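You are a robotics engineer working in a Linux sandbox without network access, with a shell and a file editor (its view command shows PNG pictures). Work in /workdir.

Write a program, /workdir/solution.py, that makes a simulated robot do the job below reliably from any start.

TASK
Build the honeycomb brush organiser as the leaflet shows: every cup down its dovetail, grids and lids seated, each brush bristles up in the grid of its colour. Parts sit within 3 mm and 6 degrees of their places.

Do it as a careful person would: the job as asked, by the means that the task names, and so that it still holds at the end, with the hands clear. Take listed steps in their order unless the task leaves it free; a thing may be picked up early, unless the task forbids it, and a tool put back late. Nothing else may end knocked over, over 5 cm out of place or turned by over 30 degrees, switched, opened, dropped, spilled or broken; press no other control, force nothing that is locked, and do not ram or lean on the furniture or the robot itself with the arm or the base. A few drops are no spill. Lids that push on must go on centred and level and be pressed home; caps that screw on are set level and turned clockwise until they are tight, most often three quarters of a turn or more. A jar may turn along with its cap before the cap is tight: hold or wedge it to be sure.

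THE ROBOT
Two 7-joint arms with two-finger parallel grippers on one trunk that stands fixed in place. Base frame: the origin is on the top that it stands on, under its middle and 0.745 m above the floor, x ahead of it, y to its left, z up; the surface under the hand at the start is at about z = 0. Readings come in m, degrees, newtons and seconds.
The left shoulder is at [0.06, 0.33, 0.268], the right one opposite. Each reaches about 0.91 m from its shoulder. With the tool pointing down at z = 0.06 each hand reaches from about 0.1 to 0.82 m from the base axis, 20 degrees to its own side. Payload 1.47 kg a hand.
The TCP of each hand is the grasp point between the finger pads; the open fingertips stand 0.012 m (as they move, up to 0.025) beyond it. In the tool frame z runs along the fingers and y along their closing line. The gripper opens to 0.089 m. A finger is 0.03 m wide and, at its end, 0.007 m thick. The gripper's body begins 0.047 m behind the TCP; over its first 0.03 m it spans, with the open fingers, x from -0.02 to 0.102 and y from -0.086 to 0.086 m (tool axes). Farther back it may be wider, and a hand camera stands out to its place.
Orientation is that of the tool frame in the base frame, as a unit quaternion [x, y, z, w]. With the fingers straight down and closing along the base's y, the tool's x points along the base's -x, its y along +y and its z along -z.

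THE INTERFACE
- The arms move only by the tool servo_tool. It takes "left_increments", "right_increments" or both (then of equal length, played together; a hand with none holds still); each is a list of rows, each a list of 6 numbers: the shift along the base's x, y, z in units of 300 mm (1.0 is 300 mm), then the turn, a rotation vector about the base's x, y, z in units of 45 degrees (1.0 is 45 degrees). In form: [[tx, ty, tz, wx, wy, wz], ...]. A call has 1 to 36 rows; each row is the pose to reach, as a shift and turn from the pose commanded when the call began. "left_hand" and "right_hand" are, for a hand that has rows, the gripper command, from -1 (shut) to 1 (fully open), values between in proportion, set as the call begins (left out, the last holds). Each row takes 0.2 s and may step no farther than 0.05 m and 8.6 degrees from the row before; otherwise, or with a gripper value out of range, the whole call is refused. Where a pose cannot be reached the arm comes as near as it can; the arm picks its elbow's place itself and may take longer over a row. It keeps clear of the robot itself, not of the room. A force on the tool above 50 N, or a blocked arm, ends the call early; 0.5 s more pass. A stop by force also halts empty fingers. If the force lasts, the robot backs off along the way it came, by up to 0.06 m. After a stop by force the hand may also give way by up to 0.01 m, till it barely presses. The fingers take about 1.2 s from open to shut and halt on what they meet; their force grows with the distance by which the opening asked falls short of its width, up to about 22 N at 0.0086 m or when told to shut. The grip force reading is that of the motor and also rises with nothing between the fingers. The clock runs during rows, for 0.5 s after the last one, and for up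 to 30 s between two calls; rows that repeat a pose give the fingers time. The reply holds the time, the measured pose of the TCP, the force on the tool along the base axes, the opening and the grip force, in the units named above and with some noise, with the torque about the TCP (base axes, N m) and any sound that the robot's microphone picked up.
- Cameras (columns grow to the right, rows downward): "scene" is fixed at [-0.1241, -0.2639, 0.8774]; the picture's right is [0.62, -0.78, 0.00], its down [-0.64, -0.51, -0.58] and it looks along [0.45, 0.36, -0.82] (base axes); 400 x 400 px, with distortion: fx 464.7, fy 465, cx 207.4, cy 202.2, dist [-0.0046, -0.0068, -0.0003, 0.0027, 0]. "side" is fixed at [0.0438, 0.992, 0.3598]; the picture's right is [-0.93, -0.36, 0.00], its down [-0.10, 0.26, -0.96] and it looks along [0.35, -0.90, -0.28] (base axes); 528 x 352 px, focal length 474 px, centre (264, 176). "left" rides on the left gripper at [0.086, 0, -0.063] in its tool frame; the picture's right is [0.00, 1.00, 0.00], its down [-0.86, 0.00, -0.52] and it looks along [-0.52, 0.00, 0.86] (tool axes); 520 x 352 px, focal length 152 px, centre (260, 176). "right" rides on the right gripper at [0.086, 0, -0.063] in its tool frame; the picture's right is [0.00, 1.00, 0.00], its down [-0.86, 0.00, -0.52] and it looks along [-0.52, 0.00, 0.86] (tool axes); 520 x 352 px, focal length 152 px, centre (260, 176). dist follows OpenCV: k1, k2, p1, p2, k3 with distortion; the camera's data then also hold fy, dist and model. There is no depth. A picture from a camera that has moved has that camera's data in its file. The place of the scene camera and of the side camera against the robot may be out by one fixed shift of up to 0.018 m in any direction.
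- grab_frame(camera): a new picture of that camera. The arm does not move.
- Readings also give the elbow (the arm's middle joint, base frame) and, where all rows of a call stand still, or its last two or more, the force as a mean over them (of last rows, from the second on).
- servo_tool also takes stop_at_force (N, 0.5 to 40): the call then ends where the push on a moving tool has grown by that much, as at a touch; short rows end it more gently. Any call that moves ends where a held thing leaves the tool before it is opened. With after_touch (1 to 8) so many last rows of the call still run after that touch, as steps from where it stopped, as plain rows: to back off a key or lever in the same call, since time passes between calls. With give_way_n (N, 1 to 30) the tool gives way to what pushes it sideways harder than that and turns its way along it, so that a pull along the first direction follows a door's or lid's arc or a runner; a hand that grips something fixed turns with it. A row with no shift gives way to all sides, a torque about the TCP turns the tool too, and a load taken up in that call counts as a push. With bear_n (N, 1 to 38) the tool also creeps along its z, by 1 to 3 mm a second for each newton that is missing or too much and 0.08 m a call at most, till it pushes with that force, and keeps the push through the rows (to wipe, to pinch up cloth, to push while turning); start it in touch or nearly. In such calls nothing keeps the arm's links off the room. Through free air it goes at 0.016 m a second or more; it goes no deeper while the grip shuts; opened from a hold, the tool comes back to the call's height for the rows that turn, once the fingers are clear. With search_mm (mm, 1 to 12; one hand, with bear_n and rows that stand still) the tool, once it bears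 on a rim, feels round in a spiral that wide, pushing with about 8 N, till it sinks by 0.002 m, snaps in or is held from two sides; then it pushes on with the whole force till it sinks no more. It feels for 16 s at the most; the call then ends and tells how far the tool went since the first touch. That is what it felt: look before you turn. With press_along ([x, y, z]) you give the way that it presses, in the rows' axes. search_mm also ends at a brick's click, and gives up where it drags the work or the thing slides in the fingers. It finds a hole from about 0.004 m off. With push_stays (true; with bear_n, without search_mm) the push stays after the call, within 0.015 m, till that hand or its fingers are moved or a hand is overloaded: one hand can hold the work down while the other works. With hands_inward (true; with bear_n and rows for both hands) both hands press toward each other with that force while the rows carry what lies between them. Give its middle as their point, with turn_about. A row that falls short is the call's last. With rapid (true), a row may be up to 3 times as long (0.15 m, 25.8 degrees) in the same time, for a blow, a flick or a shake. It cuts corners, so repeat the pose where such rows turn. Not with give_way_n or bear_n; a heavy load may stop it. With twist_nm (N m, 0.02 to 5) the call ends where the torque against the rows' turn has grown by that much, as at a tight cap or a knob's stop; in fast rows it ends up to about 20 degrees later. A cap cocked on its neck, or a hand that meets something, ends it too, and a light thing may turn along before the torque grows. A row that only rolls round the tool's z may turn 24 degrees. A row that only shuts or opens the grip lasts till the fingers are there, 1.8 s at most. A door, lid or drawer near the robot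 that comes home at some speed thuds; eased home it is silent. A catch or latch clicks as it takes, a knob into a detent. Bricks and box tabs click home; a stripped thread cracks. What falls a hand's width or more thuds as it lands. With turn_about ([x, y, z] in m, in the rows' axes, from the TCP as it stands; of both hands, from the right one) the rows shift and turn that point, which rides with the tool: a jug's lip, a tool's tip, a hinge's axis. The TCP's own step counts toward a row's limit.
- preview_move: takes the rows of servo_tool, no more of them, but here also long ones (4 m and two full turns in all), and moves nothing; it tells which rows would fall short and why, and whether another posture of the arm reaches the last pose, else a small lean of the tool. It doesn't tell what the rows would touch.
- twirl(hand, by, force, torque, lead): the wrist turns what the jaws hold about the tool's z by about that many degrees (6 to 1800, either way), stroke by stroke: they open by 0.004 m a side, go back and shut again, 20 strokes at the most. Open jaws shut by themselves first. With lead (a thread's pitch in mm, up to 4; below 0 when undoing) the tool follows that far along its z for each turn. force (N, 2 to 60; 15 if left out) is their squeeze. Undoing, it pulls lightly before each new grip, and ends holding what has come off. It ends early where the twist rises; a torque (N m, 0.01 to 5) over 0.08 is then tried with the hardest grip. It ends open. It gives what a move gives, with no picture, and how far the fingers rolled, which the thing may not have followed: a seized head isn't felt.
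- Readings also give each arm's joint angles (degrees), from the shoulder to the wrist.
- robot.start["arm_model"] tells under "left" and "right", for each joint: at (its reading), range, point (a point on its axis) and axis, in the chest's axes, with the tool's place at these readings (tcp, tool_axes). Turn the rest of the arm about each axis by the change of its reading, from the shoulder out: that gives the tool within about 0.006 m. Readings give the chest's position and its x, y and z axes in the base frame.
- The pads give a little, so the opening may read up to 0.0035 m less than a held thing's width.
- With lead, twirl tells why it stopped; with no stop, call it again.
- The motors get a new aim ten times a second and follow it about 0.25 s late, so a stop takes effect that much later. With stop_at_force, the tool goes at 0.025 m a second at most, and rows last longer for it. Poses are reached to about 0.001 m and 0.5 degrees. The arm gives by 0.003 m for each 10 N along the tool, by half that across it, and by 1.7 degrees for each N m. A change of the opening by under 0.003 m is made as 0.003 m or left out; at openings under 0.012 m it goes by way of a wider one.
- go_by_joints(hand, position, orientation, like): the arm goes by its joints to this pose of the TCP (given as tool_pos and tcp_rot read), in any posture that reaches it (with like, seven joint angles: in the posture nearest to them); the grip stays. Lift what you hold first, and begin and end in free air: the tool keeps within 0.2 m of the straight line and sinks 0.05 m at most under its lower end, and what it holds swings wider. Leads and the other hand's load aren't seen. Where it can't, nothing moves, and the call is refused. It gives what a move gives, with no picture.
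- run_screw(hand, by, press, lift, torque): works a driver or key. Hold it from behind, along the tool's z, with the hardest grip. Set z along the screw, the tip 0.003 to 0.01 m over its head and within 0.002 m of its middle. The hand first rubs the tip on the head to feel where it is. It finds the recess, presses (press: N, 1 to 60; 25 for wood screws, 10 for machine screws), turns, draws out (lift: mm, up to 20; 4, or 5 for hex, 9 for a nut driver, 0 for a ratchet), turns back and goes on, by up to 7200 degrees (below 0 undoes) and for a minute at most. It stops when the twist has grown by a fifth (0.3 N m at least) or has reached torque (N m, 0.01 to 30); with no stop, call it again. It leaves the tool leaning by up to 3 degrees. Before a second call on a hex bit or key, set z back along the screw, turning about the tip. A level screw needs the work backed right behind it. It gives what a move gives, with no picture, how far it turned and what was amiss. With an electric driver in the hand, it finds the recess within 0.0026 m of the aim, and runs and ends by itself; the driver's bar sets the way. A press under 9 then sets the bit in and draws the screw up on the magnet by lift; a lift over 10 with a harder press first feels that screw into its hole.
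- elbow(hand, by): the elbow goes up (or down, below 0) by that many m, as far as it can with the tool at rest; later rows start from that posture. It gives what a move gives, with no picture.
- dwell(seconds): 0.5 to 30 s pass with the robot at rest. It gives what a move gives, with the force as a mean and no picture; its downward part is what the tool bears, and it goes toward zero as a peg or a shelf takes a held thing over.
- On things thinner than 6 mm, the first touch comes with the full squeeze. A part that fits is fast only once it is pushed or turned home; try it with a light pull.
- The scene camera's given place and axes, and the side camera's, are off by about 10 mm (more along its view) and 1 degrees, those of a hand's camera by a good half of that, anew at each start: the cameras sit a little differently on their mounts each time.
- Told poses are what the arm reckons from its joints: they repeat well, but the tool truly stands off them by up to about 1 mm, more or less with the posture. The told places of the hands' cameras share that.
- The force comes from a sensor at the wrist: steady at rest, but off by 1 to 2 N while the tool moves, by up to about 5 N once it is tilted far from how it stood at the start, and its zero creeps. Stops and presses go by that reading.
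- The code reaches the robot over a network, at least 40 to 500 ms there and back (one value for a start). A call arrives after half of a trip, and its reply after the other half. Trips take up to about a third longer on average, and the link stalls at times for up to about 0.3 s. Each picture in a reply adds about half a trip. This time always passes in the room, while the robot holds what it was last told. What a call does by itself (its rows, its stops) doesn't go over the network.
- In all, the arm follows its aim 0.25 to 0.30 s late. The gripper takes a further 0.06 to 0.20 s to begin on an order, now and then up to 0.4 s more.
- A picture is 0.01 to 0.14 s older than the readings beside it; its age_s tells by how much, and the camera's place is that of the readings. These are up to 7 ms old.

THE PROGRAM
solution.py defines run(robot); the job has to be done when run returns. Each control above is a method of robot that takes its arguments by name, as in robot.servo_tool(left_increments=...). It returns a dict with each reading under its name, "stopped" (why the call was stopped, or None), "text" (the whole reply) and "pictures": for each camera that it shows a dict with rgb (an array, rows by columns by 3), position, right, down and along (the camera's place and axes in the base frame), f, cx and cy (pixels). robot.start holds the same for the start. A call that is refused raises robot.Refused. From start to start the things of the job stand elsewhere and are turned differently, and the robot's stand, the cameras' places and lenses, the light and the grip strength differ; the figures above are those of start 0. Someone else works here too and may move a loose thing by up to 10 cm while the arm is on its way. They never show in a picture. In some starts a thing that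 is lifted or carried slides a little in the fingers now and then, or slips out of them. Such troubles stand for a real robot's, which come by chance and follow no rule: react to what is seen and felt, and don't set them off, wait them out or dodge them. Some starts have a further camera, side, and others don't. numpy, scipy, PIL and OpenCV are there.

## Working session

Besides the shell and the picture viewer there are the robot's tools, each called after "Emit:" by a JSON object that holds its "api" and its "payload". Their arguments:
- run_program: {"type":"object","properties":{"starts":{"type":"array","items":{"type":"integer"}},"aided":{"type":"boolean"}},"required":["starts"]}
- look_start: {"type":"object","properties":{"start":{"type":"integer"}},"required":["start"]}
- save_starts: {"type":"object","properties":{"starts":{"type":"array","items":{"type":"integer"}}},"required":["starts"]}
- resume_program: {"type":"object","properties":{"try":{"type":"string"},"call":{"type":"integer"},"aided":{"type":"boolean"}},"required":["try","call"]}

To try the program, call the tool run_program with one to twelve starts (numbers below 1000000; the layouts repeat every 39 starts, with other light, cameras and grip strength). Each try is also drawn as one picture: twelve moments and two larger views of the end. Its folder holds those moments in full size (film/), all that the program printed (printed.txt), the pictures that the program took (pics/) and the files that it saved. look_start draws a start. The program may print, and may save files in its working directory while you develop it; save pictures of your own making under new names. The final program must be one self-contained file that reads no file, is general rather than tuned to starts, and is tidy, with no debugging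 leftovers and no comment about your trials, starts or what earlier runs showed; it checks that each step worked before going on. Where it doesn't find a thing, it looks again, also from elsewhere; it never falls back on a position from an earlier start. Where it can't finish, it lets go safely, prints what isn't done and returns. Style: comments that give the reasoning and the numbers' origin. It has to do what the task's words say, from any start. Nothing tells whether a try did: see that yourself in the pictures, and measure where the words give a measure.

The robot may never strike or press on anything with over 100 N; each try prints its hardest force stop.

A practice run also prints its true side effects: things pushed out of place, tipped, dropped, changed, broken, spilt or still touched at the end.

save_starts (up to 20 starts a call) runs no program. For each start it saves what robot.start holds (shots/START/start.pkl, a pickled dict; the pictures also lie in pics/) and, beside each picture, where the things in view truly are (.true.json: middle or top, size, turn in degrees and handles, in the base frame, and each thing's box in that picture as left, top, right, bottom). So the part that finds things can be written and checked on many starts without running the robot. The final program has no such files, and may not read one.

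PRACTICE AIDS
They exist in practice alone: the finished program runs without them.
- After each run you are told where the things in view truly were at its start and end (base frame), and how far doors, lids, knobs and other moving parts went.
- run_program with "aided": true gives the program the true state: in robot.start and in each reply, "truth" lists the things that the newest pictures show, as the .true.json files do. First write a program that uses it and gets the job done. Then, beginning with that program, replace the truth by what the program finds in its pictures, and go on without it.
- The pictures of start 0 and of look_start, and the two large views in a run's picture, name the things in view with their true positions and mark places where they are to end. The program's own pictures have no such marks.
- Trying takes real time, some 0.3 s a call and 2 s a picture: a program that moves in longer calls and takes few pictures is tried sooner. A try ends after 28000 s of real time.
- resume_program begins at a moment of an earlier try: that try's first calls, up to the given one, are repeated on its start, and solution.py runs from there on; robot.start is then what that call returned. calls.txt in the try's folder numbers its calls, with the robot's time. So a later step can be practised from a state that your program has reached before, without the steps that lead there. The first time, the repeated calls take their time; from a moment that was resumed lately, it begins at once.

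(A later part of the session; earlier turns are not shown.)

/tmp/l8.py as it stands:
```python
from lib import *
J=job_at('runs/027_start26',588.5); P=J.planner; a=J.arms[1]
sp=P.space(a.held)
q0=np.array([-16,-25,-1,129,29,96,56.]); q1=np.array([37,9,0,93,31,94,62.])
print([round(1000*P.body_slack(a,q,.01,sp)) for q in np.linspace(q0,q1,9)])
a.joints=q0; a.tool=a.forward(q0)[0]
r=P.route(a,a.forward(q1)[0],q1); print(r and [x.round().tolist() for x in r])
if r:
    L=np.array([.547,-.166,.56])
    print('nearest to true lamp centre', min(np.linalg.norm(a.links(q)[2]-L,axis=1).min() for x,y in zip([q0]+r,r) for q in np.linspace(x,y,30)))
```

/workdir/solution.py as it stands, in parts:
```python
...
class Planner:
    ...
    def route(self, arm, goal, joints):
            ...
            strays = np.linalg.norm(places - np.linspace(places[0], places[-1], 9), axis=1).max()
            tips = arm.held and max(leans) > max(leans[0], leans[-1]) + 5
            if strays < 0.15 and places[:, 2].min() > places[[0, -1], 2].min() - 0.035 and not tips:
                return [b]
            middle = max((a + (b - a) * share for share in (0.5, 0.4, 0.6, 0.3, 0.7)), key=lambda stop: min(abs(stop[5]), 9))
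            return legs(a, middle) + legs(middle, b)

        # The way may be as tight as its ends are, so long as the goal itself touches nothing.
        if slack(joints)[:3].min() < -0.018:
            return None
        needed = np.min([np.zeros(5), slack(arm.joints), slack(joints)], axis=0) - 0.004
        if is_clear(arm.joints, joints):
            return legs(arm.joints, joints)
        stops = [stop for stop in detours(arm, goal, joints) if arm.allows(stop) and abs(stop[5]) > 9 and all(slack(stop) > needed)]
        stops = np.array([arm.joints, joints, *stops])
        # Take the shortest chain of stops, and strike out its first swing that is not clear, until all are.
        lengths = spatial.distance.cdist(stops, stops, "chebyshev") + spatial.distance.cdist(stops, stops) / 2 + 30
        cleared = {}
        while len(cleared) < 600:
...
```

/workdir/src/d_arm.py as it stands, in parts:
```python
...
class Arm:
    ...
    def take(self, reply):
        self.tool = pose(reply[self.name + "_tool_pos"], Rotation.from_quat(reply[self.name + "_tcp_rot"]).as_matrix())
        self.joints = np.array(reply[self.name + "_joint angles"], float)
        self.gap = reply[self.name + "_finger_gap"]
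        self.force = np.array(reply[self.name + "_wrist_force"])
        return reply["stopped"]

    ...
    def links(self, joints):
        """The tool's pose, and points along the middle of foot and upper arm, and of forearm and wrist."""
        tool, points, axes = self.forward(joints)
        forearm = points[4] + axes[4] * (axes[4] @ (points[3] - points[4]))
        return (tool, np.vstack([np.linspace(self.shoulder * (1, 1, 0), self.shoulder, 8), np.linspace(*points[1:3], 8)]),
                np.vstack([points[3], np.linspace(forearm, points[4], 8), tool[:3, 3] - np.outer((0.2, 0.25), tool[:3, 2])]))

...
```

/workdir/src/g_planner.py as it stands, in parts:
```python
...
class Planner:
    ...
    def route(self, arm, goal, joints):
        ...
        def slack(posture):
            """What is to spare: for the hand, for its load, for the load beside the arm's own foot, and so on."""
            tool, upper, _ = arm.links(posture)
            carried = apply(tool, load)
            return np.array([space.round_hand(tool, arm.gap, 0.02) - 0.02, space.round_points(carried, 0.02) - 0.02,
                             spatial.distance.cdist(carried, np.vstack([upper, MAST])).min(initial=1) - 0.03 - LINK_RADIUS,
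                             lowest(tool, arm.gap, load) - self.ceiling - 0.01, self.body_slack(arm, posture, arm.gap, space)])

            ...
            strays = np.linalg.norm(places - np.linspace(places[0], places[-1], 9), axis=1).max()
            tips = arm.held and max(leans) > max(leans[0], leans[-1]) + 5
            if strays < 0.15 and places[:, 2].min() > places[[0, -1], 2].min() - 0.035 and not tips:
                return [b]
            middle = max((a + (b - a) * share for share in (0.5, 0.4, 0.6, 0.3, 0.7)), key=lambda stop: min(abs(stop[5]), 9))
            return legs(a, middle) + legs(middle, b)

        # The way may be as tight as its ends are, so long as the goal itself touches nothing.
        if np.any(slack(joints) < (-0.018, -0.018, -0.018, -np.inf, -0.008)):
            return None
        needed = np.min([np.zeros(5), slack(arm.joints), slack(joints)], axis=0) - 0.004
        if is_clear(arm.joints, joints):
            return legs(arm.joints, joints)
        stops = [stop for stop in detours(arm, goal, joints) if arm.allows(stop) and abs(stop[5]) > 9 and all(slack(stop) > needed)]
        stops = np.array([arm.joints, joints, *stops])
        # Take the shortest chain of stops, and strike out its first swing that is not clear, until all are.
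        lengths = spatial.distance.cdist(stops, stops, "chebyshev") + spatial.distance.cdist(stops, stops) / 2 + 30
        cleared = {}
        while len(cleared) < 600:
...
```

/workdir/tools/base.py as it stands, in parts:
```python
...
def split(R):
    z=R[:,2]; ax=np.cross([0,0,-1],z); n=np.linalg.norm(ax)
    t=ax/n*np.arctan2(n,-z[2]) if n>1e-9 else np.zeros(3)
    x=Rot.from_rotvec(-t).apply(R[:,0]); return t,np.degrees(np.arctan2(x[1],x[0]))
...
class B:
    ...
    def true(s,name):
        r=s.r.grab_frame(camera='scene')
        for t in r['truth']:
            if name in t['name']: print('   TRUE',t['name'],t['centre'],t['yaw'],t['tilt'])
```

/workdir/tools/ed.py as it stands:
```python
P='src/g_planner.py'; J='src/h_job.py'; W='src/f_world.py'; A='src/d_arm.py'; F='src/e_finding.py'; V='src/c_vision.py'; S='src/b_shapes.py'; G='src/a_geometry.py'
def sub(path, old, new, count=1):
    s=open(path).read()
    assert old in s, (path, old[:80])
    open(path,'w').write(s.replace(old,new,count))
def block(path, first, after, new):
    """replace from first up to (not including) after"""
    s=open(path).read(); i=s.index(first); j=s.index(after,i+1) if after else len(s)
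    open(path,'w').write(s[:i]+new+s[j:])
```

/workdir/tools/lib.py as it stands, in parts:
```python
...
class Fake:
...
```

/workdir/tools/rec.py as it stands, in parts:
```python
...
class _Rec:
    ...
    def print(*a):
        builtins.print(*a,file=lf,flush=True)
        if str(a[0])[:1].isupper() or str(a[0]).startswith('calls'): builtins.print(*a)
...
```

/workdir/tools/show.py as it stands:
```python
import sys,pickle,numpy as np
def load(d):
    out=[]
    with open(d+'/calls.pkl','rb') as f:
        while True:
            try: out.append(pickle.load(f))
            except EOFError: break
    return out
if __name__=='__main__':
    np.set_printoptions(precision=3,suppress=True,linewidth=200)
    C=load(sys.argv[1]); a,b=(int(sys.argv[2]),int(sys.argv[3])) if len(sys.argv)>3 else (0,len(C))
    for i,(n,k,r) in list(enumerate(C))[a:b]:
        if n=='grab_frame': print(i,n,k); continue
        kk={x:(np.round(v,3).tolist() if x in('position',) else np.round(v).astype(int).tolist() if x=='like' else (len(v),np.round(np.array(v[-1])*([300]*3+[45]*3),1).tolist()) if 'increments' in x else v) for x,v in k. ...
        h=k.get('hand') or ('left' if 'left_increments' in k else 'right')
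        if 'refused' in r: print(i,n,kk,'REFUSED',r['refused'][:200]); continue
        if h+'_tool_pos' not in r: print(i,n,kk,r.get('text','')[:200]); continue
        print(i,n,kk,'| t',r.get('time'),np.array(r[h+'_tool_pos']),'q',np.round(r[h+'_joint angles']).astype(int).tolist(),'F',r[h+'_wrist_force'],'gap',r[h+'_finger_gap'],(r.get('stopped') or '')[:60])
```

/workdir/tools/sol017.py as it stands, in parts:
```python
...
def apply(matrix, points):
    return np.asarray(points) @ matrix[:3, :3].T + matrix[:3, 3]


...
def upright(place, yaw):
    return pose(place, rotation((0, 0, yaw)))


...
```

Emit:
{"api": "run_program", "payload": {"starts": [65,104,53,56,43,48,50,61,64,49]}}

```text
start 65: the program ran to its end; ended at 1077 s after 603 calls; force stops 0; side effects: none; picture: runs/029_start65/film.png
truly, at the start (base frame, m): honeycomb stand middle [0.294, 0.098, 0.036], turned -118.0 degrees; tall hexagon cup middle [0.182, 0.27, 0.054], turned 92.0 degrees; black brush grid middle [0.343, -0.117, 0.022], turned -96.0 degrees; black eye brush middle [0.316, -0.181, 0.088], turned -96.0 degrees; black eye brush middle [0.354, -0.23, 0.088], turned -96.0 degrees; black eye brush middle [0.306, -0.27, 0.088], turned -96.0 degrees; tall hexagon cup middle [0.414, 0.281, 0.05], turned -141.0 degrees; purple brush grid middle [0.272, -0.135, 0.022], turned -96.0 degrees; purple cheek brush middle [0.358, -0.185, 0.088], turned -96.0 degrees; purple cheek brush middle [0.311, -0.225, 0.088], turned -96.0 degrees; purple cheek brush middle [0.349, -0.275, 0.088], turned -96.0 degrees; medium hexagon cup middle [0.229, 0.361, 0.043], turned 1.0 degrees; hexagon lid middle [0.189, -0.085, 0.022], turned 129.0 degrees; medium hexagon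 cup middle [0.299, 0.466, 0.043], turned 93.0 degrees; hexagon lid middle [0.159, -0.176, 0.019], turned -81.0 degrees; low hexagon cup middle [0.179, 0.45, 0.032], turned 124.0 degrees
truly, at the end (base frame, m): honeycomb stand middle [0.294, 0.099, 0.036], turned -117.0 degrees; tall hexagon cup middle [0.321, 0.057, 0.058], turned -56.0 degrees; black brush grid middle [0.346, 0.101, 0.109], turned -116.0 degrees; black eye brush middle [0.334, 0.107, 0.096], turned -66.0 degrees; black eye brush middle [0.358, 0.108, 0.096], turned -119.0 degrees; black eye brush middle [0.347, 0.088, 0.096], turned -47.0 degrees; tall hexagon cup middle [0.343, 0.101, 0.058], turned 4.0 degrees; purple brush grid middle [0.322, 0.054, 0.109], turned -116.0 degrees; purple cheek brush middle [0.322, 0.041, 0.096], turned 112.0 degrees; purple cheek brush middle [0.311, 0.061, 0.096], turned -57.0 degrees; purple cheek brush middle [0.333, 0.062, 0.096], turned -67.0 degrees; medium hexagon cup middle [0.271, 0.054, 0.047], turned -117.0 degrees; hexagon lid middle [0.241, 0.095, 0.065], turned 123.0 degrees; medium hexagon cup middle [0.317, 0.143, 0.047], turned 63.0 degrees; hexagon lid middle [0.264, 0.143, 0.065], turned 64.0 degrees; low hexagon cup middle [0.244, 0.096, 0.036], turned -177.0 degrees
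Setback: the left hand was stopped on its way.
The part has slipped out of the fingers.
Setback: the black grid is not where it was.
Setback: the right hand was stopped on its way.
The part has slipped out of the fingers.
Done: all 18 parts are in their places.
calls 603 sim 1076.4 real 1338 cpu 98

start 104: the program ran to its end; ended at 802 s after 516 calls; force stops 0; side effects: none; picture: runs/029_start104/film.png
truly, at the start (base frame, m): honeycomb stand middle [0.294, 0.098, 0.036], turned -118.0 degrees; tall hexagon cup middle [0.182, 0.27, 0.054], turned 92.0 degrees; black brush grid middle [0.343, -0.117, 0.022], turned -96.0 degrees; black eye brush middle [0.316, -0.181, 0.088], turned -96.0 degrees; black eye brush middle [0.354, -0.23, 0.088], turned -96.0 degrees; black eye brush middle [0.306, -0.27, 0.088], turned -96.0 degrees; tall hexagon cup middle [0.414, 0.281, 0.05], turned -141.0 degrees; purple brush grid middle [0.272, -0.135, 0.022], turned -96.0 degrees; purple cheek brush middle [0.358, -0.185, 0.088], turned -96.0 degrees; purple cheek brush middle [0.311, -0.225, 0.088], turned -96.0 degrees; purple cheek brush middle [0.349, -0.275, 0.088], turned -96.0 degrees; medium hexagon cup middle [0.229, 0.361, 0.043], turned 1.0 degrees; hexagon lid middle [0.189, -0.085, 0.022], turned 129.0 degrees; medium hexagon cup middle [0.299, 0.466, 0.043], turned 93.0 degrees; hexagon lid middle [0.159, -0.176, 0.019], turned -81.0 degrees; low hexagon cup middle [0.179, 0.45, 0.032], turned 124.0 degrees
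truly, at the end (base frame, m): honeycomb stand middle [0.294, 0.099, 0.036], turned -117.0 degrees; tall hexagon cup middle [0.343, 0.101, 0.058], turned 3.0 degrees; black brush grid middle [0.345, 0.101, 0.109], turned -117.0 degrees; black eye brush middle [0.334, 0.107, 0.096], turned -77.0 degrees; black eye brush middle [0.357, 0.108, 0.096], turned -122.0 degrees; black eye brush middle [0.346, 0.088, 0.096], turned -63.0 degrees; tall hexagon cup middle [0.321, 0.057, 0.058], turned -57.0 degrees; purple brush grid middle [0.322, 0.054, 0.109], turned -116.0 degrees; purple cheek brush middle [0.311, 0.06, 0.096], turned -49.0 degrees; purple cheek brush middle [0.323, 0.041, 0.096], turned -92.0 degrees; purple cheek brush middle [0.333, 0.061, 0.096], turned -62.0 degrees; medium hexagon cup middle [0.271, 0.055, 0.047], turned -118.0 degrees; hexagon lid middle [0.241, 0.096, 0.065], turned 123.0 degrees; medium hexagon cup middle [0.316, 0.143, 0.047], turned 63.0 degrees; hexagon lid middle [0.265, 0.144, 0.065], turned -58.0 degrees; low hexagon cup middle [0.244, 0.096, 0.036], turned -177.0 degrees
Done: all 18 parts are in their places.
calls 516 sim 802.2 real 1061 cpu 91

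start 53: the program ran to its end; ended at 803 s after 555 calls; force stops 0; side effects: none; picture: runs/029_start53/film.png
truly, at the start (base frame, m): honeycomb stand middle [0.204, 0.12, 0.036], turned -74.0 degrees; tall hexagon cup middle [0.272, 0.314, 0.054], turned -159.0 degrees; black brush grid middle [0.374, 0.027, 0.014], turned -65.0 degrees; black eye brush middle [0.357, -0.174, 0.088], turned -93.0 degrees; black eye brush middle [0.398, -0.221, 0.088], turned -93.0 degrees; black eye brush middle [0.353, -0.264, 0.088], turned -93.0 degrees; tall hexagon cup middle [0.407, 0.271, 0.054], turned -115.0 degrees; purple brush grid middle [0.311, -0.13, 0.022], turned -93.0 degrees; purple cheek brush middle [0.4, -0.176, 0.088], turned -93.0 degrees; purple cheek brush middle [0.355, -0.219, 0.088], turned -93.0 degrees; purple cheek brush middle [0.395, -0.266, 0.088], turned -93.0 degrees; medium hexagon cup middle [0.246, 0.403, 0.043], turned 179.0 degrees; hexagon lid middle [0.246, -0.097, 0.022], turned -93.0 degrees; medium hexagon cup middle [0.364, 0.381, 0.043], turned -179.0 degrees; hexagon lid middle [0.242, -0.177, 0.022], turned -93.0 degrees; low hexagon cup middle [0.273, 0.486, 0.032], turned -83.0 degrees
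truly, at the end (base frame, m): honeycomb stand middle [0.204, 0.12, 0.036], turned -74.0 degrees; tall hexagon cup middle [0.253, 0.109, 0.058], turned -13.0 degrees; black brush grid middle [0.241, 0.159, 0.109], turned -74.0 degrees; black eye brush middle [0.229, 0.155, 0.096], turned -16.0 degrees; black eye brush middle [0.25, 0.15, 0.096], turned -141.0 degrees; black eye brush middle [0.243, 0.171, 0.096], turned -124.0 degrees; tall hexagon cup middle [0.239, 0.156, 0.058], turned 46.0 degrees; purple brush grid middle [0.257, 0.108, 0.109], turned -72.0 degrees; purple cheek brush middle [0.259, 0.121, 0.096], turned -122.0 degrees; purple cheek brush middle [0.244, 0.104, 0.096], turned -17.0 degrees; purple cheek brush middle [0.266, 0.099, 0.096], turned 148.0 degrees; medium hexagon cup middle [0.191, 0.168, 0.047], turned 105.0 degrees; hexagon lid middle [0.153, 0.134, 0.065], turned -74.0 degrees; medium hexagon cup middle [0.218, 0.073, 0.047], turned -73.0 degrees; hexagon lid middle [0.19, 0.172, 0.087], turned -74.0 degrees; low hexagon cup middle [0.156, 0.133, 0.036], turned 164.0 degrees
Setback: the left hand was stopped on its way.
The part has slipped out of the fingers.
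Done: all 18 parts are in their places.
calls 555 sim 803.1 real 1129 cpu 117

start 56: the program ran to its end; ended at 879 s after 508 calls; force stops 0; side effects: none; picture: runs/029_start56/film.png
truly, at the start (base frame, m): honeycomb stand middle [0.231, 0.08, 0.036], turned 117.0 degrees; tall hexagon cup middle [0.229, 0.318, 0.054], turned -1.0 degrees; black brush grid middle [0.367, -0.105, 0.022], turned -88.0 degrees; black eye brush middle [0.35, -0.172, 0.088], turned -88.0 degrees; black eye brush middle [0.395, -0.215, 0.088], turned -88.0 degrees; black eye brush middle [0.354, -0.262, 0.088], turned -88.0 degrees; tall hexagon cup middle [0.354, 0.262, 0.054], turned 8.0 degrees; purple brush grid middle [0.301, -0.133, 0.022], turned -88.0 degrees; purple cheek brush middle [0.393, -0.17, 0.088], turned -88.0 degrees; purple cheek brush middle [0.352, -0.217, 0.088], turned -88.0 degrees; purple cheek brush middle [0.397, -0.26, 0.088], turned -88.0 degrees; medium hexagon cup middle [0.271, 0.391, 0.043], turned -14.0 degrees; hexagon lid middle [0.232, -0.106, 0.022], turned -88.0 degrees; medium hexagon cup middle [0.34, 0.353, 0.043], turned -9.0 degrees; hexagon lid middle [0.236, -0.186, 0.022], turned -88.0 degrees; low hexagon cup middle [0.284, 0.486, 0.032], turned 151.0 degrees
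truly, at the end (base frame, m): honeycomb stand middle [0.231, 0.08, 0.036], turned 117.0 degrees; tall hexagon cup middle [0.258, 0.123, 0.058], turned 58.0 degrees; black brush grid middle [0.259, 0.126, 0.109], turned -62.0 degrees; black eye brush middle [0.247, 0.12, 0.096], turned -29.0 degrees; black eye brush middle [0.259, 0.14, 0.096], turned 173.0 degrees; black eye brush middle [0.27, 0.119, 0.096], turned -23.0 degrees; tall hexagon cup middle [0.28, 0.078, 0.058], turned -2.0 degrees; purple brush grid middle [0.283, 0.079, 0.109], turned -61.0 degrees; purple cheek brush middle [0.294, 0.073, 0.096], turned 13.0 degrees; purple cheek brush middle [0.271, 0.072, 0.096], turned -90.0 degrees; purple cheek brush middle [0.283, 0.091, 0.096], turned -17.0 degrees; medium hexagon cup middle [0.253, 0.037, 0.047], turned -62.0 degrees; hexagon lid middle [0.207, 0.128, 0.087], turned -63.0 degrees; medium hexagon cup middle [0.208, 0.125, 0.047], turned 117.0 degrees; hexagon lid middle [0.202, 0.035, 0.065], turned 177.0 degrees; low hexagon cup middle [0.181, 0.084, 0.036], turned 176.0 degrees
Done: all 18 parts are in their places.
calls 508 sim 878.8 real 1101 cpu 83

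start 43: the program ran to its end; ended at 1035 s after 559 calls; force stops 0; side effects: none; picture: runs/029_start43/film.png
truly, at the start (base frame, m): honeycomb stand middle [0.201, 0.187, 0.036], turned 173.0 degrees; tall hexagon cup middle [0.225, 0.357, 0.046], turned -91.0 degrees; black brush grid middle [0.382, 0.156, 0.014], turned 12.0 degrees; black eye brush middle [0.365, -0.066, 0.088], turned -90.0 degrees; black eye brush middle [0.408, -0.111, 0.088], turned -90.0 degrees; black eye brush middle [0.365, -0.156, 0.088], turned -90.0 degrees; tall hexagon cup middle [0.409, 0.308, 0.024], turned -173.0 degrees; purple brush grid middle [0.317, -0.025, 0.022], turned -90.0 degrees; purple cheek brush middle [0.408, -0.066, 0.088], turned -90.0 degrees; purple cheek brush middle [0.365, -0.111, 0.088], turned -90.0 degrees; purple cheek brush middle [0.408, -0.156, 0.088], turned -90.0 degrees; medium hexagon cup middle [0.228, 0.471, 0.04], turned -170.0 degrees; hexagon lid middle [0.157, 0.03, 0.014], turned 31.0 degrees; medium hexagon cup middle [0.409, 0.519, 0.043], turned 130.0 degrees; hexagon lid middle [0.25, -0.075, 0.022], turned -90.0 degrees; low hexagon cup middle [0.309, 0.589, 0.032], turned -29.0 degrees
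truly, at the end (base frame, m): honeycomb stand middle [0.201, 0.187, 0.036], turned 173.0 degrees; tall hexagon cup middle [0.25, 0.18, 0.058], turned -7.0 degrees; black brush grid middle [0.232, 0.229, 0.109], turned 54.0 degrees; black eye brush middle [0.219, 0.223, 0.096], turned -37.0 degrees; black eye brush middle [0.242, 0.22, 0.096], turned -155.0 degrees; black eye brush middle [0.233, 0.241, 0.096], turned -114.0 degrees; tall hexagon cup middle [0.231, 0.227, 0.058], turned 54.0 degrees; purple brush grid middle [0.253, 0.181, 0.109], turned -67.0 degrees; purple cheek brush middle [0.255, 0.194, 0.096], turned -128.0 degrees; purple cheek brush middle [0.242, 0.176, 0.096], turned -37.0 degrees; purple cheek brush middle [0.264, 0.173, 0.096], turned 8.0 degrees; medium hexagon cup middle [0.182, 0.233, 0.047], turned 113.0 degrees; hexagon lid middle [0.18, 0.237, 0.087], turned 53.0 degrees; medium hexagon cup middle [0.22, 0.142, 0.047], turned -66.0 degrees; hexagon lid middle [0.149, 0.194, 0.065], turned -68.0 degrees; low hexagon cup middle [0.152, 0.194, 0.036], turned 172.0 degrees
Setback: the left arm cannot swing there: it found no way there; nothing moved.
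Done: all 18 parts are in their places.
calls 556 sim 1035.1 real 1303 cpu 121

start 48: the program ran to its end; ended at 1017 s after 678 calls; force stops 0; side effects: none; picture: runs/029_start48/film.png
truly, at the start (base frame, m): honeycomb stand middle [0.211, 0.188, 0.036], turned -170.0 degrees; tall hexagon cup middle [0.223, 0.385, 0.054], turned -79.0 degrees; black brush grid middle [0.37, 0.008, 0.022], turned -26.0 degrees; black eye brush middle [0.365, -0.066, 0.088], turned -90.0 degrees; black eye brush middle [0.408, -0.111, 0.088], turned -90.0 degrees; black eye brush middle [0.365, -0.156, 0.088], turned -90.0 degrees; tall hexagon cup middle [0.476, 0.406, 0.043], turned -101.0 degrees; purple brush grid middle [0.37, 0.158, 0.014], turned 110.0 degrees; purple cheek brush middle [0.408, -0.066, 0.088], turned -90.0 degrees; purple cheek brush middle [0.365, -0.111, 0.088], turned -90.0 degrees; purple cheek brush middle [0.408, -0.156, 0.088], turned -90.0 degrees; medium hexagon cup middle [0.278, 0.475, 0.043], turned -96.0 degrees; hexagon lid middle [0.211, 0.016, 0.02], turned 119.0 degrees; medium hexagon cup middle [0.366, 0.484, 0.043], turned -177.0 degrees; hexagon lid middle [0.25, -0.075, 0.022], turned -90.0 degrees; low hexagon cup middle [0.238, 0.583, 0.032], turned 12.0 degrees
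truly, at the end (base frame, m): honeycomb stand middle [0.211, 0.188, 0.036], turned -170.0 degrees; tall hexagon cup middle [0.26, 0.198, 0.058], turned 12.0 degrees; black brush grid middle [0.262, 0.199, 0.109], turned 12.0 degrees; black eye brush middle [0.249, 0.203, 0.096], turned -48.0 degrees; black eye brush middle [0.273, 0.208, 0.096], turned -133.0 degrees; black eye brush middle [0.265, 0.187, 0.096], turned 44.0 degrees; tall hexagon cup middle [0.243, 0.15, 0.058], turned -49.0 degrees; purple brush grid middle [0.245, 0.149, 0.109], turned 131.0 degrees; purple cheek brush middle [0.232, 0.153, 0.096], turned -79.0 degrees; purple cheek brush middle [0.247, 0.135, 0.096], turned 138.0 degrees; purple cheek brush middle [0.255, 0.158, 0.096], turned 41.0 degrees; medium hexagon cup middle [0.194, 0.141, 0.047], turned -109.0 degrees; hexagon lid middle [0.159, 0.178, 0.065], turned 131.0 degrees; medium hexagon cup middle [0.228, 0.235, 0.047], turned 69.0 degrees; hexagon lid middle [0.177, 0.229, 0.065], turned -50.0 degrees; low hexagon cup middle [0.179, 0.226, 0.036], turned 130.0 degrees
Setback: the left hand has lost its part.
The part has slipped out of the fingers.
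Setback: the left arm cannot swing there: it found no way there; nothing moved.
Setback: the left hand was stopped on its way.
The part has slipped out of the fingers.
Setback: the left arm cannot swing there: it found no way there; nothing moved.
Setback: the left hand has lost its part.
The part has slipped out of the fingers.
Done: all 18 parts are in their places.
calls 671 sim 1017.2 real 1386 cpu 162

start 50: the program ran to its end; ended at 940 s after 539 calls; force stops 0; side effects: none; picture: runs/029_start50/film.png
truly, at the start (base frame, m): honeycomb stand middle [0.322, 0.224, 0.036], turned -18.0 degrees; tall hexagon cup middle [0.23, 0.359, 0.024], turned -166.0 degrees; black brush grid middle [0.385, 0.05, 0.022], turned -90.0 degrees; black eye brush middle [0.365, -0.016, 0.088], turned -90.0 degrees; black eye brush middle [0.408, -0.061, 0.088], turned -90.0 degrees; black eye brush middle [0.365, -0.106, 0.088], turned -90.0 degrees; tall hexagon cup middle [0.413, 0.447, 0.054], turned -10.0 degrees; purple brush grid middle [0.317, 0.025, 0.022], turned -90.0 degrees; purple cheek brush middle [0.408, -0.016, 0.088], turned -90.0 degrees; purple cheek brush middle [0.365, -0.061, 0.088], turned -90.0 degrees; purple cheek brush middle [0.408, -0.106, 0.088], turned -90.0 degrees; medium hexagon cup middle [0.432, 0.626, 0.041], turned -24.0 degrees; hexagon lid middle [0.25, 0.055, 0.022], turned -90.0 degrees; medium hexagon cup middle [0.373, 0.538, 0.043], turned -175.0 degrees; hexagon lid middle [0.25, -0.025, 0.022], turned -90.0 degrees; low hexagon cup middle [0.216, 0.627, 0.032], turned 82.0 degrees
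truly, at the end (base frame, m): honeycomb stand middle [0.322, 0.224, 0.036], turned -18.0 degrees; tall hexagon cup middle [0.359, 0.257, 0.058], turned 42.0 degrees; black brush grid middle [0.36, 0.259, 0.109], turned -78.0 degrees; black eye brush middle [0.369, 0.249, 0.096], turned -145.0 degrees; black eye brush middle [0.363, 0.272, 0.096], turned -107.0 degrees; black eye brush middle [0.347, 0.257, 0.096], turned -49.0 degrees; tall hexagon cup middle [0.369, 0.208, 0.058], turned -19.0 degrees; purple brush grid middle [0.372, 0.206, 0.109], turned -78.0 degrees; purple cheek brush middle [0.377, 0.218, 0.096], turned -79.0 degrees; purple cheek brush middle [0.381, 0.197, 0.096], turned -34.0 degrees; purple cheek brush middle [0.359, 0.203, 0.096], turned -61.0 degrees; medium hexagon cup middle [0.332, 0.175, 0.047], turned -78.0 degrees; hexagon lid middle [0.282, 0.189, 0.065], turned -77.0 degrees; medium hexagon cup middle [0.312, 0.273, 0.047], turned 102.0 degrees; hexagon lid middle [0.311, 0.276, 0.087], turned -18.0 degrees; low hexagon cup middle [0.285, 0.191, 0.036], turned -138.0 degrees
Done: all 18 parts are in their places.
calls 539 sim 939.7 real 1249 cpu 107

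start 61: the program ran to its end; ended at 1493 s after 669 calls; force stops 0; side effects: none; picture: runs/029_start61/film.png
truly, at the start (base frame, m): honeycomb stand middle [0.364, 0.211, 0.036], turned 90.0 degrees; tall hexagon cup middle [0.345, 0.308, 0.034], turned -162.0 degrees; black brush grid middle [0.389, 0.017, 0.022], turned -9.0 degrees; black eye brush middle [0.365, -0.066, 0.088], turned -90.0 degrees; black eye brush middle [0.408, -0.111, 0.088], turned -90.0 degrees; black eye brush middle [0.365, -0.156, 0.088], turned -90.0 degrees; tall hexagon cup middle [0.388, 0.4, 0.054], turned -174.0 degrees; purple brush grid middle [0.314, 0.007, 0.022], turned -6.0 degrees; purple cheek brush middle [0.408, -0.066, 0.088], turned -90.0 degrees; purple cheek brush middle [0.365, -0.111, 0.088], turned -90.0 degrees; purple cheek brush middle [0.408, -0.156, 0.088], turned -90.0 degrees; medium hexagon cup middle [0.291, 0.571, 0.043], turned 111.0 degrees; hexagon lid middle [0.222, 0.0, 0.022], turned 4.0 degrees; medium hexagon cup middle [0.302, 0.486, 0.043], turned 77.0 degrees; hexagon lid middle [0.225, -0.082, 0.022], turned 73.0 degrees; low hexagon cup middle [0.208, 0.593, 0.029], turned -142.0 degrees
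truly, at the end (base frame, m): honeycomb stand middle [0.364, 0.211, 0.036], turned 90.0 degrees; tall hexagon cup middle [0.407, 0.235, 0.058], turned 29.0 degrees; black brush grid middle [0.409, 0.236, 0.109], turned 30.0 degrees; black eye brush middle [0.415, 0.225, 0.096], turned -23.0 degrees; black eye brush middle [0.395, 0.236, 0.096], turned -59.0 degrees; black eye brush middle [0.415, 0.247, 0.096], turned -75.0 degrees; tall hexagon cup middle [0.407, 0.185, 0.058], turned -31.0 degrees; purple brush grid middle [0.41, 0.183, 0.109], turned 29.0 degrees; purple cheek brush middle [0.416, 0.195, 0.096], turned 179.0 degrees; purple cheek brush middle [0.416, 0.171, 0.096], turned -13.0 degrees; purple cheek brush middle [0.396, 0.183, 0.096], turned 21.0 degrees; medium hexagon cup middle [0.365, 0.161, 0.047], turned -89.0 degrees; hexagon lid middle [0.365, 0.158, 0.087], turned 30.0 degrees; medium hexagon cup middle [0.365, 0.261, 0.047], turned 89.0 degrees; hexagon lid middle [0.365, 0.265, 0.087], turned 149.0 degrees; low hexagon cup middle [0.32, 0.236, 0.036], turned 150.0 degrees
Setback: the left hand was stopped on its way.
The part has slipped out of the fingers.
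Setback: no grasp fits a low.
Setback: no grasp fits a low.
Setback: no grasp fits a low.
Setback: no grasp fits a low.
Setback: no grasp fits a low.
Setback: no grasp fits a low.
Setback: no grasp fits a low.
Setback: no grasp fits a low.
Setback: the purple grid is not between the fingers.
Setback: no grasp fits a low.
Setback: no grasp fits a low.
Setback: no grasp fits a low.
Setback: no grasp fits a low.
Setback: no grasp fits a low.
Setback: no grasp fits a low.
Setback: no grasp fits a low.
Setback: no grasp fits a low.
Setback: no grasp fits a low.
Setback: no grasp fits a low.
Setback: no grasp fits a low.
Setback: no grasp fits a low.
Setback: no grasp fits a low.
Not done: these parts are not in their places: low, lid.
DEV ABORT
calls 669 sim 1493.3 real 2094 cpu 627

start 64: the program ran to its end; ended at 764 s after 538 calls; force stops 0; side effects: none; picture: runs/029_start64/film.png
truly, at the start (base frame, m): honeycomb stand middle [0.3, 0.2, 0.036], turned -90.0 degrees; tall hexagon cup middle [0.224, 0.355, 0.054], turned 122.0 degrees; black brush grid middle [0.341, 0.056, 0.019], turned -99.0 degrees; black eye brush middle [0.365, -0.066, 0.088], turned -90.0 degrees; black eye brush middle [0.408, -0.111, 0.088], turned -90.0 degrees; black eye brush middle [0.365, -0.156, 0.088], turned -90.0 degrees; tall hexagon cup middle [0.484, 0.354, 0.044], turned 100.0 degrees; purple brush grid middle [0.317, -0.025, 0.022], turned -90.0 degrees; purple cheek brush middle [0.408, -0.066, 0.088], turned -90.0 degrees; purple cheek brush middle [0.365, -0.111, 0.088], turned -90.0 degrees; purple cheek brush middle [0.408, -0.156, 0.088], turned -90.0 degrees; medium hexagon cup middle [0.198, 0.534, 0.04], turned -176.0 degrees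; hexagon lid middle [0.21, 0.03, 0.02], turned 88.0 degrees; medium hexagon cup middle [0.382, 0.475, 0.043], turned -12.0 degrees; hexagon lid middle [0.25, -0.075, 0.022], turned -90.0 degrees; low hexagon cup middle [0.319, 0.581, 0.032], turned 14.0 degrees
truly, at the end (base frame, m): honeycomb stand middle [0.3, 0.2, 0.036], turned -90.0 degrees; tall hexagon cup middle [0.343, 0.225, 0.058], turned 30.0 degrees; black brush grid middle [0.345, 0.226, 0.109], turned -90.0 degrees; black eye brush middle [0.332, 0.226, 0.096], turned -46.0 degrees; black eye brush middle [0.352, 0.216, 0.096], turned 179.0 degrees; black eye brush middle [0.352, 0.238, 0.096], turned -100.0 degrees; tall hexagon cup middle [0.343, 0.175, 0.058], turned -30.0 degrees; purple brush grid middle [0.346, 0.173, 0.109], turned -88.0 degrees; purple cheek brush middle [0.351, 0.185, 0.096], turned -149.0 degrees; purple cheek brush middle [0.332, 0.173, 0.096], turned -59.0 degrees; purple cheek brush middle [0.352, 0.163, 0.096], turned 121.0 degrees; medium hexagon cup middle [0.3, 0.15, 0.047], turned -90.0 degrees; hexagon lid middle [0.3, 0.253, 0.087], turned 150.0 degrees; medium hexagon cup middle [0.3, 0.25, 0.047], turned 90.0 degrees; hexagon lid middle [0.254, 0.227, 0.065], turned -30.0 degrees; low hexagon cup middle [0.256, 0.176, 0.036], turned -152.0 degrees
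Setback: the medium is not where it was.
Done: all 18 parts are in their places.
calls 538 sim 764.3 real 1059 cpu 117

start 49: the program ran to its end; ended at 1030 s after 780 calls; force stops 0; side effects: none; picture: runs/029_start49/film.png
truly, at the start (base frame, m): honeycomb stand middle [0.214, 0.106, 0.036], turned 168.0 degrees; tall hexagon cup middle [0.237, 0.321, 0.054], turned -115.0 degrees; black brush grid middle [0.401, -0.059, 0.022], turned -68.0 degrees; black eye brush middle [0.365, -0.166, 0.088], turned -90.0 degrees; black eye brush middle [0.408, -0.211, 0.088], turned -90.0 degrees; black eye brush middle [0.365, -0.256, 0.088], turned -90.0 degrees; tall hexagon cup middle [0.413, 0.317, 0.054], turned 127.0 degrees; purple brush grid middle [0.405, 0.037, 0.014], turned -10.0 degrees; purple cheek brush middle [0.408, -0.166, 0.088], turned -90.0 degrees; purple cheek brush middle [0.365, -0.211, 0.088], turned -90.0 degrees; purple cheek brush middle [0.408, -0.256, 0.088], turned -90.0 degrees; medium hexagon cup middle [0.275, 0.406, 0.043], turned 0.0 degrees; hexagon lid middle [0.249, -0.081, 0.022], turned 32.0 degrees; medium hexagon cup middle [0.446, 0.401, 0.041], turned 87.0 degrees; hexagon lid middle [0.25, -0.175, 0.022], turned -90.0 degrees; low hexagon cup middle [0.255, 0.504, 0.032], turned -66.0 degrees
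truly, at the end (base frame, m): honeycomb stand middle [0.214, 0.106, 0.036], turned 168.0 degrees; tall hexagon cup middle [0.247, 0.144, 0.058], turned 49.0 degrees; black brush grid middle [0.249, 0.146, 0.109], turned -70.0 degrees; black eye brush middle [0.251, 0.158, 0.096], turned -87.0 degrees; black eye brush middle [0.26, 0.137, 0.096], turned -12.0 degrees; black eye brush middle [0.237, 0.142, 0.096], turned -72.0 degrees; tall hexagon cup middle [0.263, 0.098, 0.058], turned -9.0 degrees; purple brush grid middle [0.267, 0.098, 0.109], turned -69.0 degrees; purple cheek brush middle [0.255, 0.093, 0.096], turned 51.0 degrees; purple cheek brush middle [0.277, 0.09, 0.096], turned 168.0 degrees; purple cheek brush middle [0.269, 0.111, 0.096], turned -25.0 degrees; medium hexagon cup middle [0.229, 0.06, 0.047], turned -71.0 degrees; hexagon lid middle [0.163, 0.116, 0.065], turned -131.0 degrees; medium hexagon cup middle [0.199, 0.154, 0.047], turned 107.0 degrees; hexagon lid middle [0.198, 0.158, 0.087], turned -73.0 degrees; low hexagon cup middle [0.166, 0.116, 0.036], turned 169.0 degrees
Setback: the part or its place has shifted.
Setback: the part or its place has shifted.
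Setback: the purple grid does not find its way in.
Setback: the part or its place has shifted.
Done: all 18 parts are in their places.
calls 779 sim 1029.5 real 1460 cpu 121
```

```bash
cd /workdir && ./py - <<'EOF'
from ed import *
sub(P,'''        if slack(joints)[:3].min() < -0.018:
            return None
''','''        if np.any(slack(joints) < (-0.018, -0.018, -0.018, -np.inf, -0.008)):
            return None
''')
EOF
./py /tmp/l8.py; cat > /tmp/l9.py <<'EOF'
from lib import *
# closest approach of any link to the true lamp, from the joint readings of each call (swings interpolated)
for d in sorted(glob.glob('runs/029_start*')):
    C=load(d); rb=Fake(C[0][2]); A=[Arm(rb,n) for n in('left','right')]
    s=int(d.split('start')[1])%39; T={}
    for f in glob.glob(f'shots/{s}/pics/*.true.json'):
        for t in json.load(open(f))['things']: T[(t['name'],tuple(t['centre']))]=t
    b=[t for t in T.values() if 'brush' in t['name'] and 'grid' not in t['name']]
    c=np.mean([t['centre'] for t in b],0); yaw=np.median([t['yaw'] for t in b])+90
    L=apply(upright((*c[:2],0),yaw),np.array([.594-.387,-.065+.111,.56])); best=9
    for n,k,r in C:
        if 'left_tool_pos' not in r: continue
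        for a in A:
            q=a.joints; a.take(r)
            if np.abs(q-a.joints).max()>3: best=min(best,min(np.linalg.norm(a.links(x)[2]-L,axis=1).min() for x in np.linspace(q,a.joints,8)))
    print(d,L,'%.3f'%best,sum('leant' in r.get('text','') for n,k,r in C))
EOF
./py /tmp/l9.py; grep -n -E "PICK|STOP|Setback|slipped|world|SHOVE|put down|ends|more rail" runs/029_start61/log.txt | sed -E 's/world stand.*(low\([^)]*\)\[\[[^]]*\], \[[^]]*\]\]).*missing/world \1 missing/' | cut -c1-200 | head -40
```

```text
[25, 25, 25, -2, -43, -53, -54, -48, -32]
None
runs/029_start104 [ 0.543 -0.204  0.56 ] 0.107 0
runs/029_start43 [ 0.593 -0.065  0.56 ] 0.161 0
runs/029_start48 [ 0.593 -0.065  0.56 ] 0.169 0
runs/029_start49 [ 0.593 -0.165  0.56 ] 0.176 0
runs/029_start50 [ 0.593 -0.015  0.56 ] 0.186 0
runs/029_start53 [ 0.585 -0.185  0.56 ] 0.182 0
runs/029_start56 [ 0.579 -0.163  0.56 ] 0.141 0
runs/029_start61 [ 0.593 -0.065  0.56 ] 0.157 0
runs/029_start64 [ 0.593 -0.065  0.56 ] 0.182 0
runs/029_start65 [ 0.543 -0.204  0.56 ] 0.105 0
27:69 world low(0.206 0.584 0.005 y39 t15)[[0, -8, -7, -11, -15, -10], [-25, -30, -30, -30, -30, -30]] missing []
32:115 more rail [[0, -14, -16, -18, -14, -11], [-30, -30, -30, -30, -30, -30]]
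34:120 ends (0.322 0.347 0.026 y-8 t78) [[0, -12, -30, -30, -11, -1], [-17, -17, -23, -30, -30, -30]]
36:122 ends (0.322 0.347 0.026 y-68 t78) [[0, 0, -13, -29, -30, -10], [-24, -30, -30, -30, -30, -26]]
40:131 more rail [[0, -19, -30, -30, -10, -2], [-28, -27, -29, -30, -30, -30]]
41:131 PICK tall (0.385 0.400 0.008 y7 t0) left grasp (-0.003 0.002 0.092 y-30 t0) cost 0.0 0.0 0.0  to (0.409 0.184 0.012 y150 t0)
66:167 ends (0.322 0.347 0.026 y-8 t78) [[0, -20, -30, -30, -11, -3], [-30, -28, -30, -30, -30, -30]]
68:170 ends (0.322 0.347 0.026 y-8 t78) [[0, -21, -29, -30, -10, -1], [-30, -30, -30, -30, -30, -30]]
72:179 more rail [[0, -29, -30, -30, -9, -3], [-30, -30, -29, -30, -30, -30]]
73:179 PICK tall (0.322 0.347 0.026 y-8 t78) left grasp (-0.000 0.019 0.081 y90 t60) cost 1.3 0.0 0.7  to (0.260 0.093 -0.000 y-90 t0)
81:199 put down tall (0.457 0.330 0.000 y0 t0)
90:227 more rail [[0, -30, -30, -30, -11, -8], [-30, -30, -30, -30, -30, -30]]
91:227 PICK tall (0.457 0.328 -0.001 y-0 t0) left grasp (-0.003 -0.002 0.092 y30 t0) cost 0.0 0.0 0.2  to (0.409 0.237 0.012 y-150 t0)
114:271 more rail [[0, -18, -13, -14, -16, -18], [-30, -30, -30, -30, -30, -30]]
115:271 PICK medium (0.289 0.573 0.008 y-68 t0) left grasp (-0.003 0.002 0.070 y-30 t0) cost 0.0 0.0 0.3  to (0.364 0.158 0.012 y90 t0)
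137:308 PICK medium (0.301 0.488 0.008 y-103 t1) left grasp (-0.003 -0.002 0.070 y30 t0) cost 0.0 0.0 0.3  to (0.363 0.263 0.012 y-90 t0)
161:351 more rail [[0, -9, -9, -13, -16, -11], [-21, -30, -30, -29, -25, -24]]
165:360 more rail [[0, -16, -15, -23, -28, -20], [-30, -30, -30, -30, -30, -30]]
166:360 PICK low (0.206 0.584 0.005 y39 t15) left grasp (-0.003 -0.002 0.059 y30 t0) cost 0.3 0.0 0.5  to (0.318 0.237 0.012 y-30 t0)
190:400 more rail [[0, -15, -15, -22, -25, -18], [-29, -30, -30, -30, -30, -30]]
191:400 PICK low (0.429 0.582 0.005 y-29 t16) left grasp (-0.003 0.002 0.059 y-30 t0) cost 0.3 0.0 0.5  to (0.318 0.184 0.026 y30 t0)
199:   STOP 249 servo_tool stopped in row 8 (left hand): the held thing left the tool; the commanded pose is now the measured one
201:Setback: the left hand was stopped on its way.
202:The part has slipped out of the fingers.
207:422 world low(0.318 0.237 0.012 y-30 t0)[[0, -25, -28, -30, -30, -30], [-30, -30, -30, -30, -30, -30]] missing ['low']
223:462 world low(0.627 0.654 0.031 y-104 t92)[[0, -10, -7, -3, -3, -6], [-2, -6, -3, -3, -7, -9]] missing []
226:478 ends (0.627 0.654 0.031 y76 t92) [[0, -1, -6, -1, -11, -5], [-10, -15, -18, -12, -14, -10]]
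227:478 ends (0.627 0.654 0.031 y76 t92) [[0, -1, -6, -1, -11, -5], [-10, -15, -18, -12, -14, -10]]
228:478 more rail [[0, -1, -6, -1, -11, -5], [-10, -15, -18, -12, -14, -10]]
229:478 world low(0.627 0.654 0.031 y76 t92)[[0, -1, -6, -1, -11, -5], [-10, -15, -18, -12, -14, -10]] missing []
230:Setback: no grasp fits a low.
232:503 ends (0.627 0.654 0.031 y136 t92) [[0, -7, -2, -12, -4, 0], [-19, -20, -23, -27, -22, -24]]
233:503 ends (0.627 0.654 0.031 y136 t92) [[0, -7, -2, -12, -4, 0], [-19, -20, -23, -27, -22, -24]]
234:503 more rail [[0, -7, -2, -12, -4, 0], [-19, -20, -23, -27, -22, -24]]
235:503 world low(0.627 0.654 0.031 y136 t92)[[0, -7, -2, -12, -4, 0], [-19, -20, -23, -27, -22, -24]] missing []
236:Setback: no grasp fits a low.
238:530 ends (0.627 0.654 0.031 y136 t92) [[0, -9, -5, -15, -4, -1], [-28, -30, -30, -30, -30, -30]]
239:530 ends (0.627 0.654 0.031 y136 t92) [[0, -9, -5, -15, -4, -1], [-28, -30, -30, -30, -30, -30]]
240:530 more rail [[0, -9, -5, -15, -4, -1], [-28, -30, -30, -30, -30, -30]]
241:530 world low(0.627 0.654 0.031 y136 t92)[[0, -9, -5, -15, -4, -1], [-28, -30, -30, -30, -30, -30]] missing []
```

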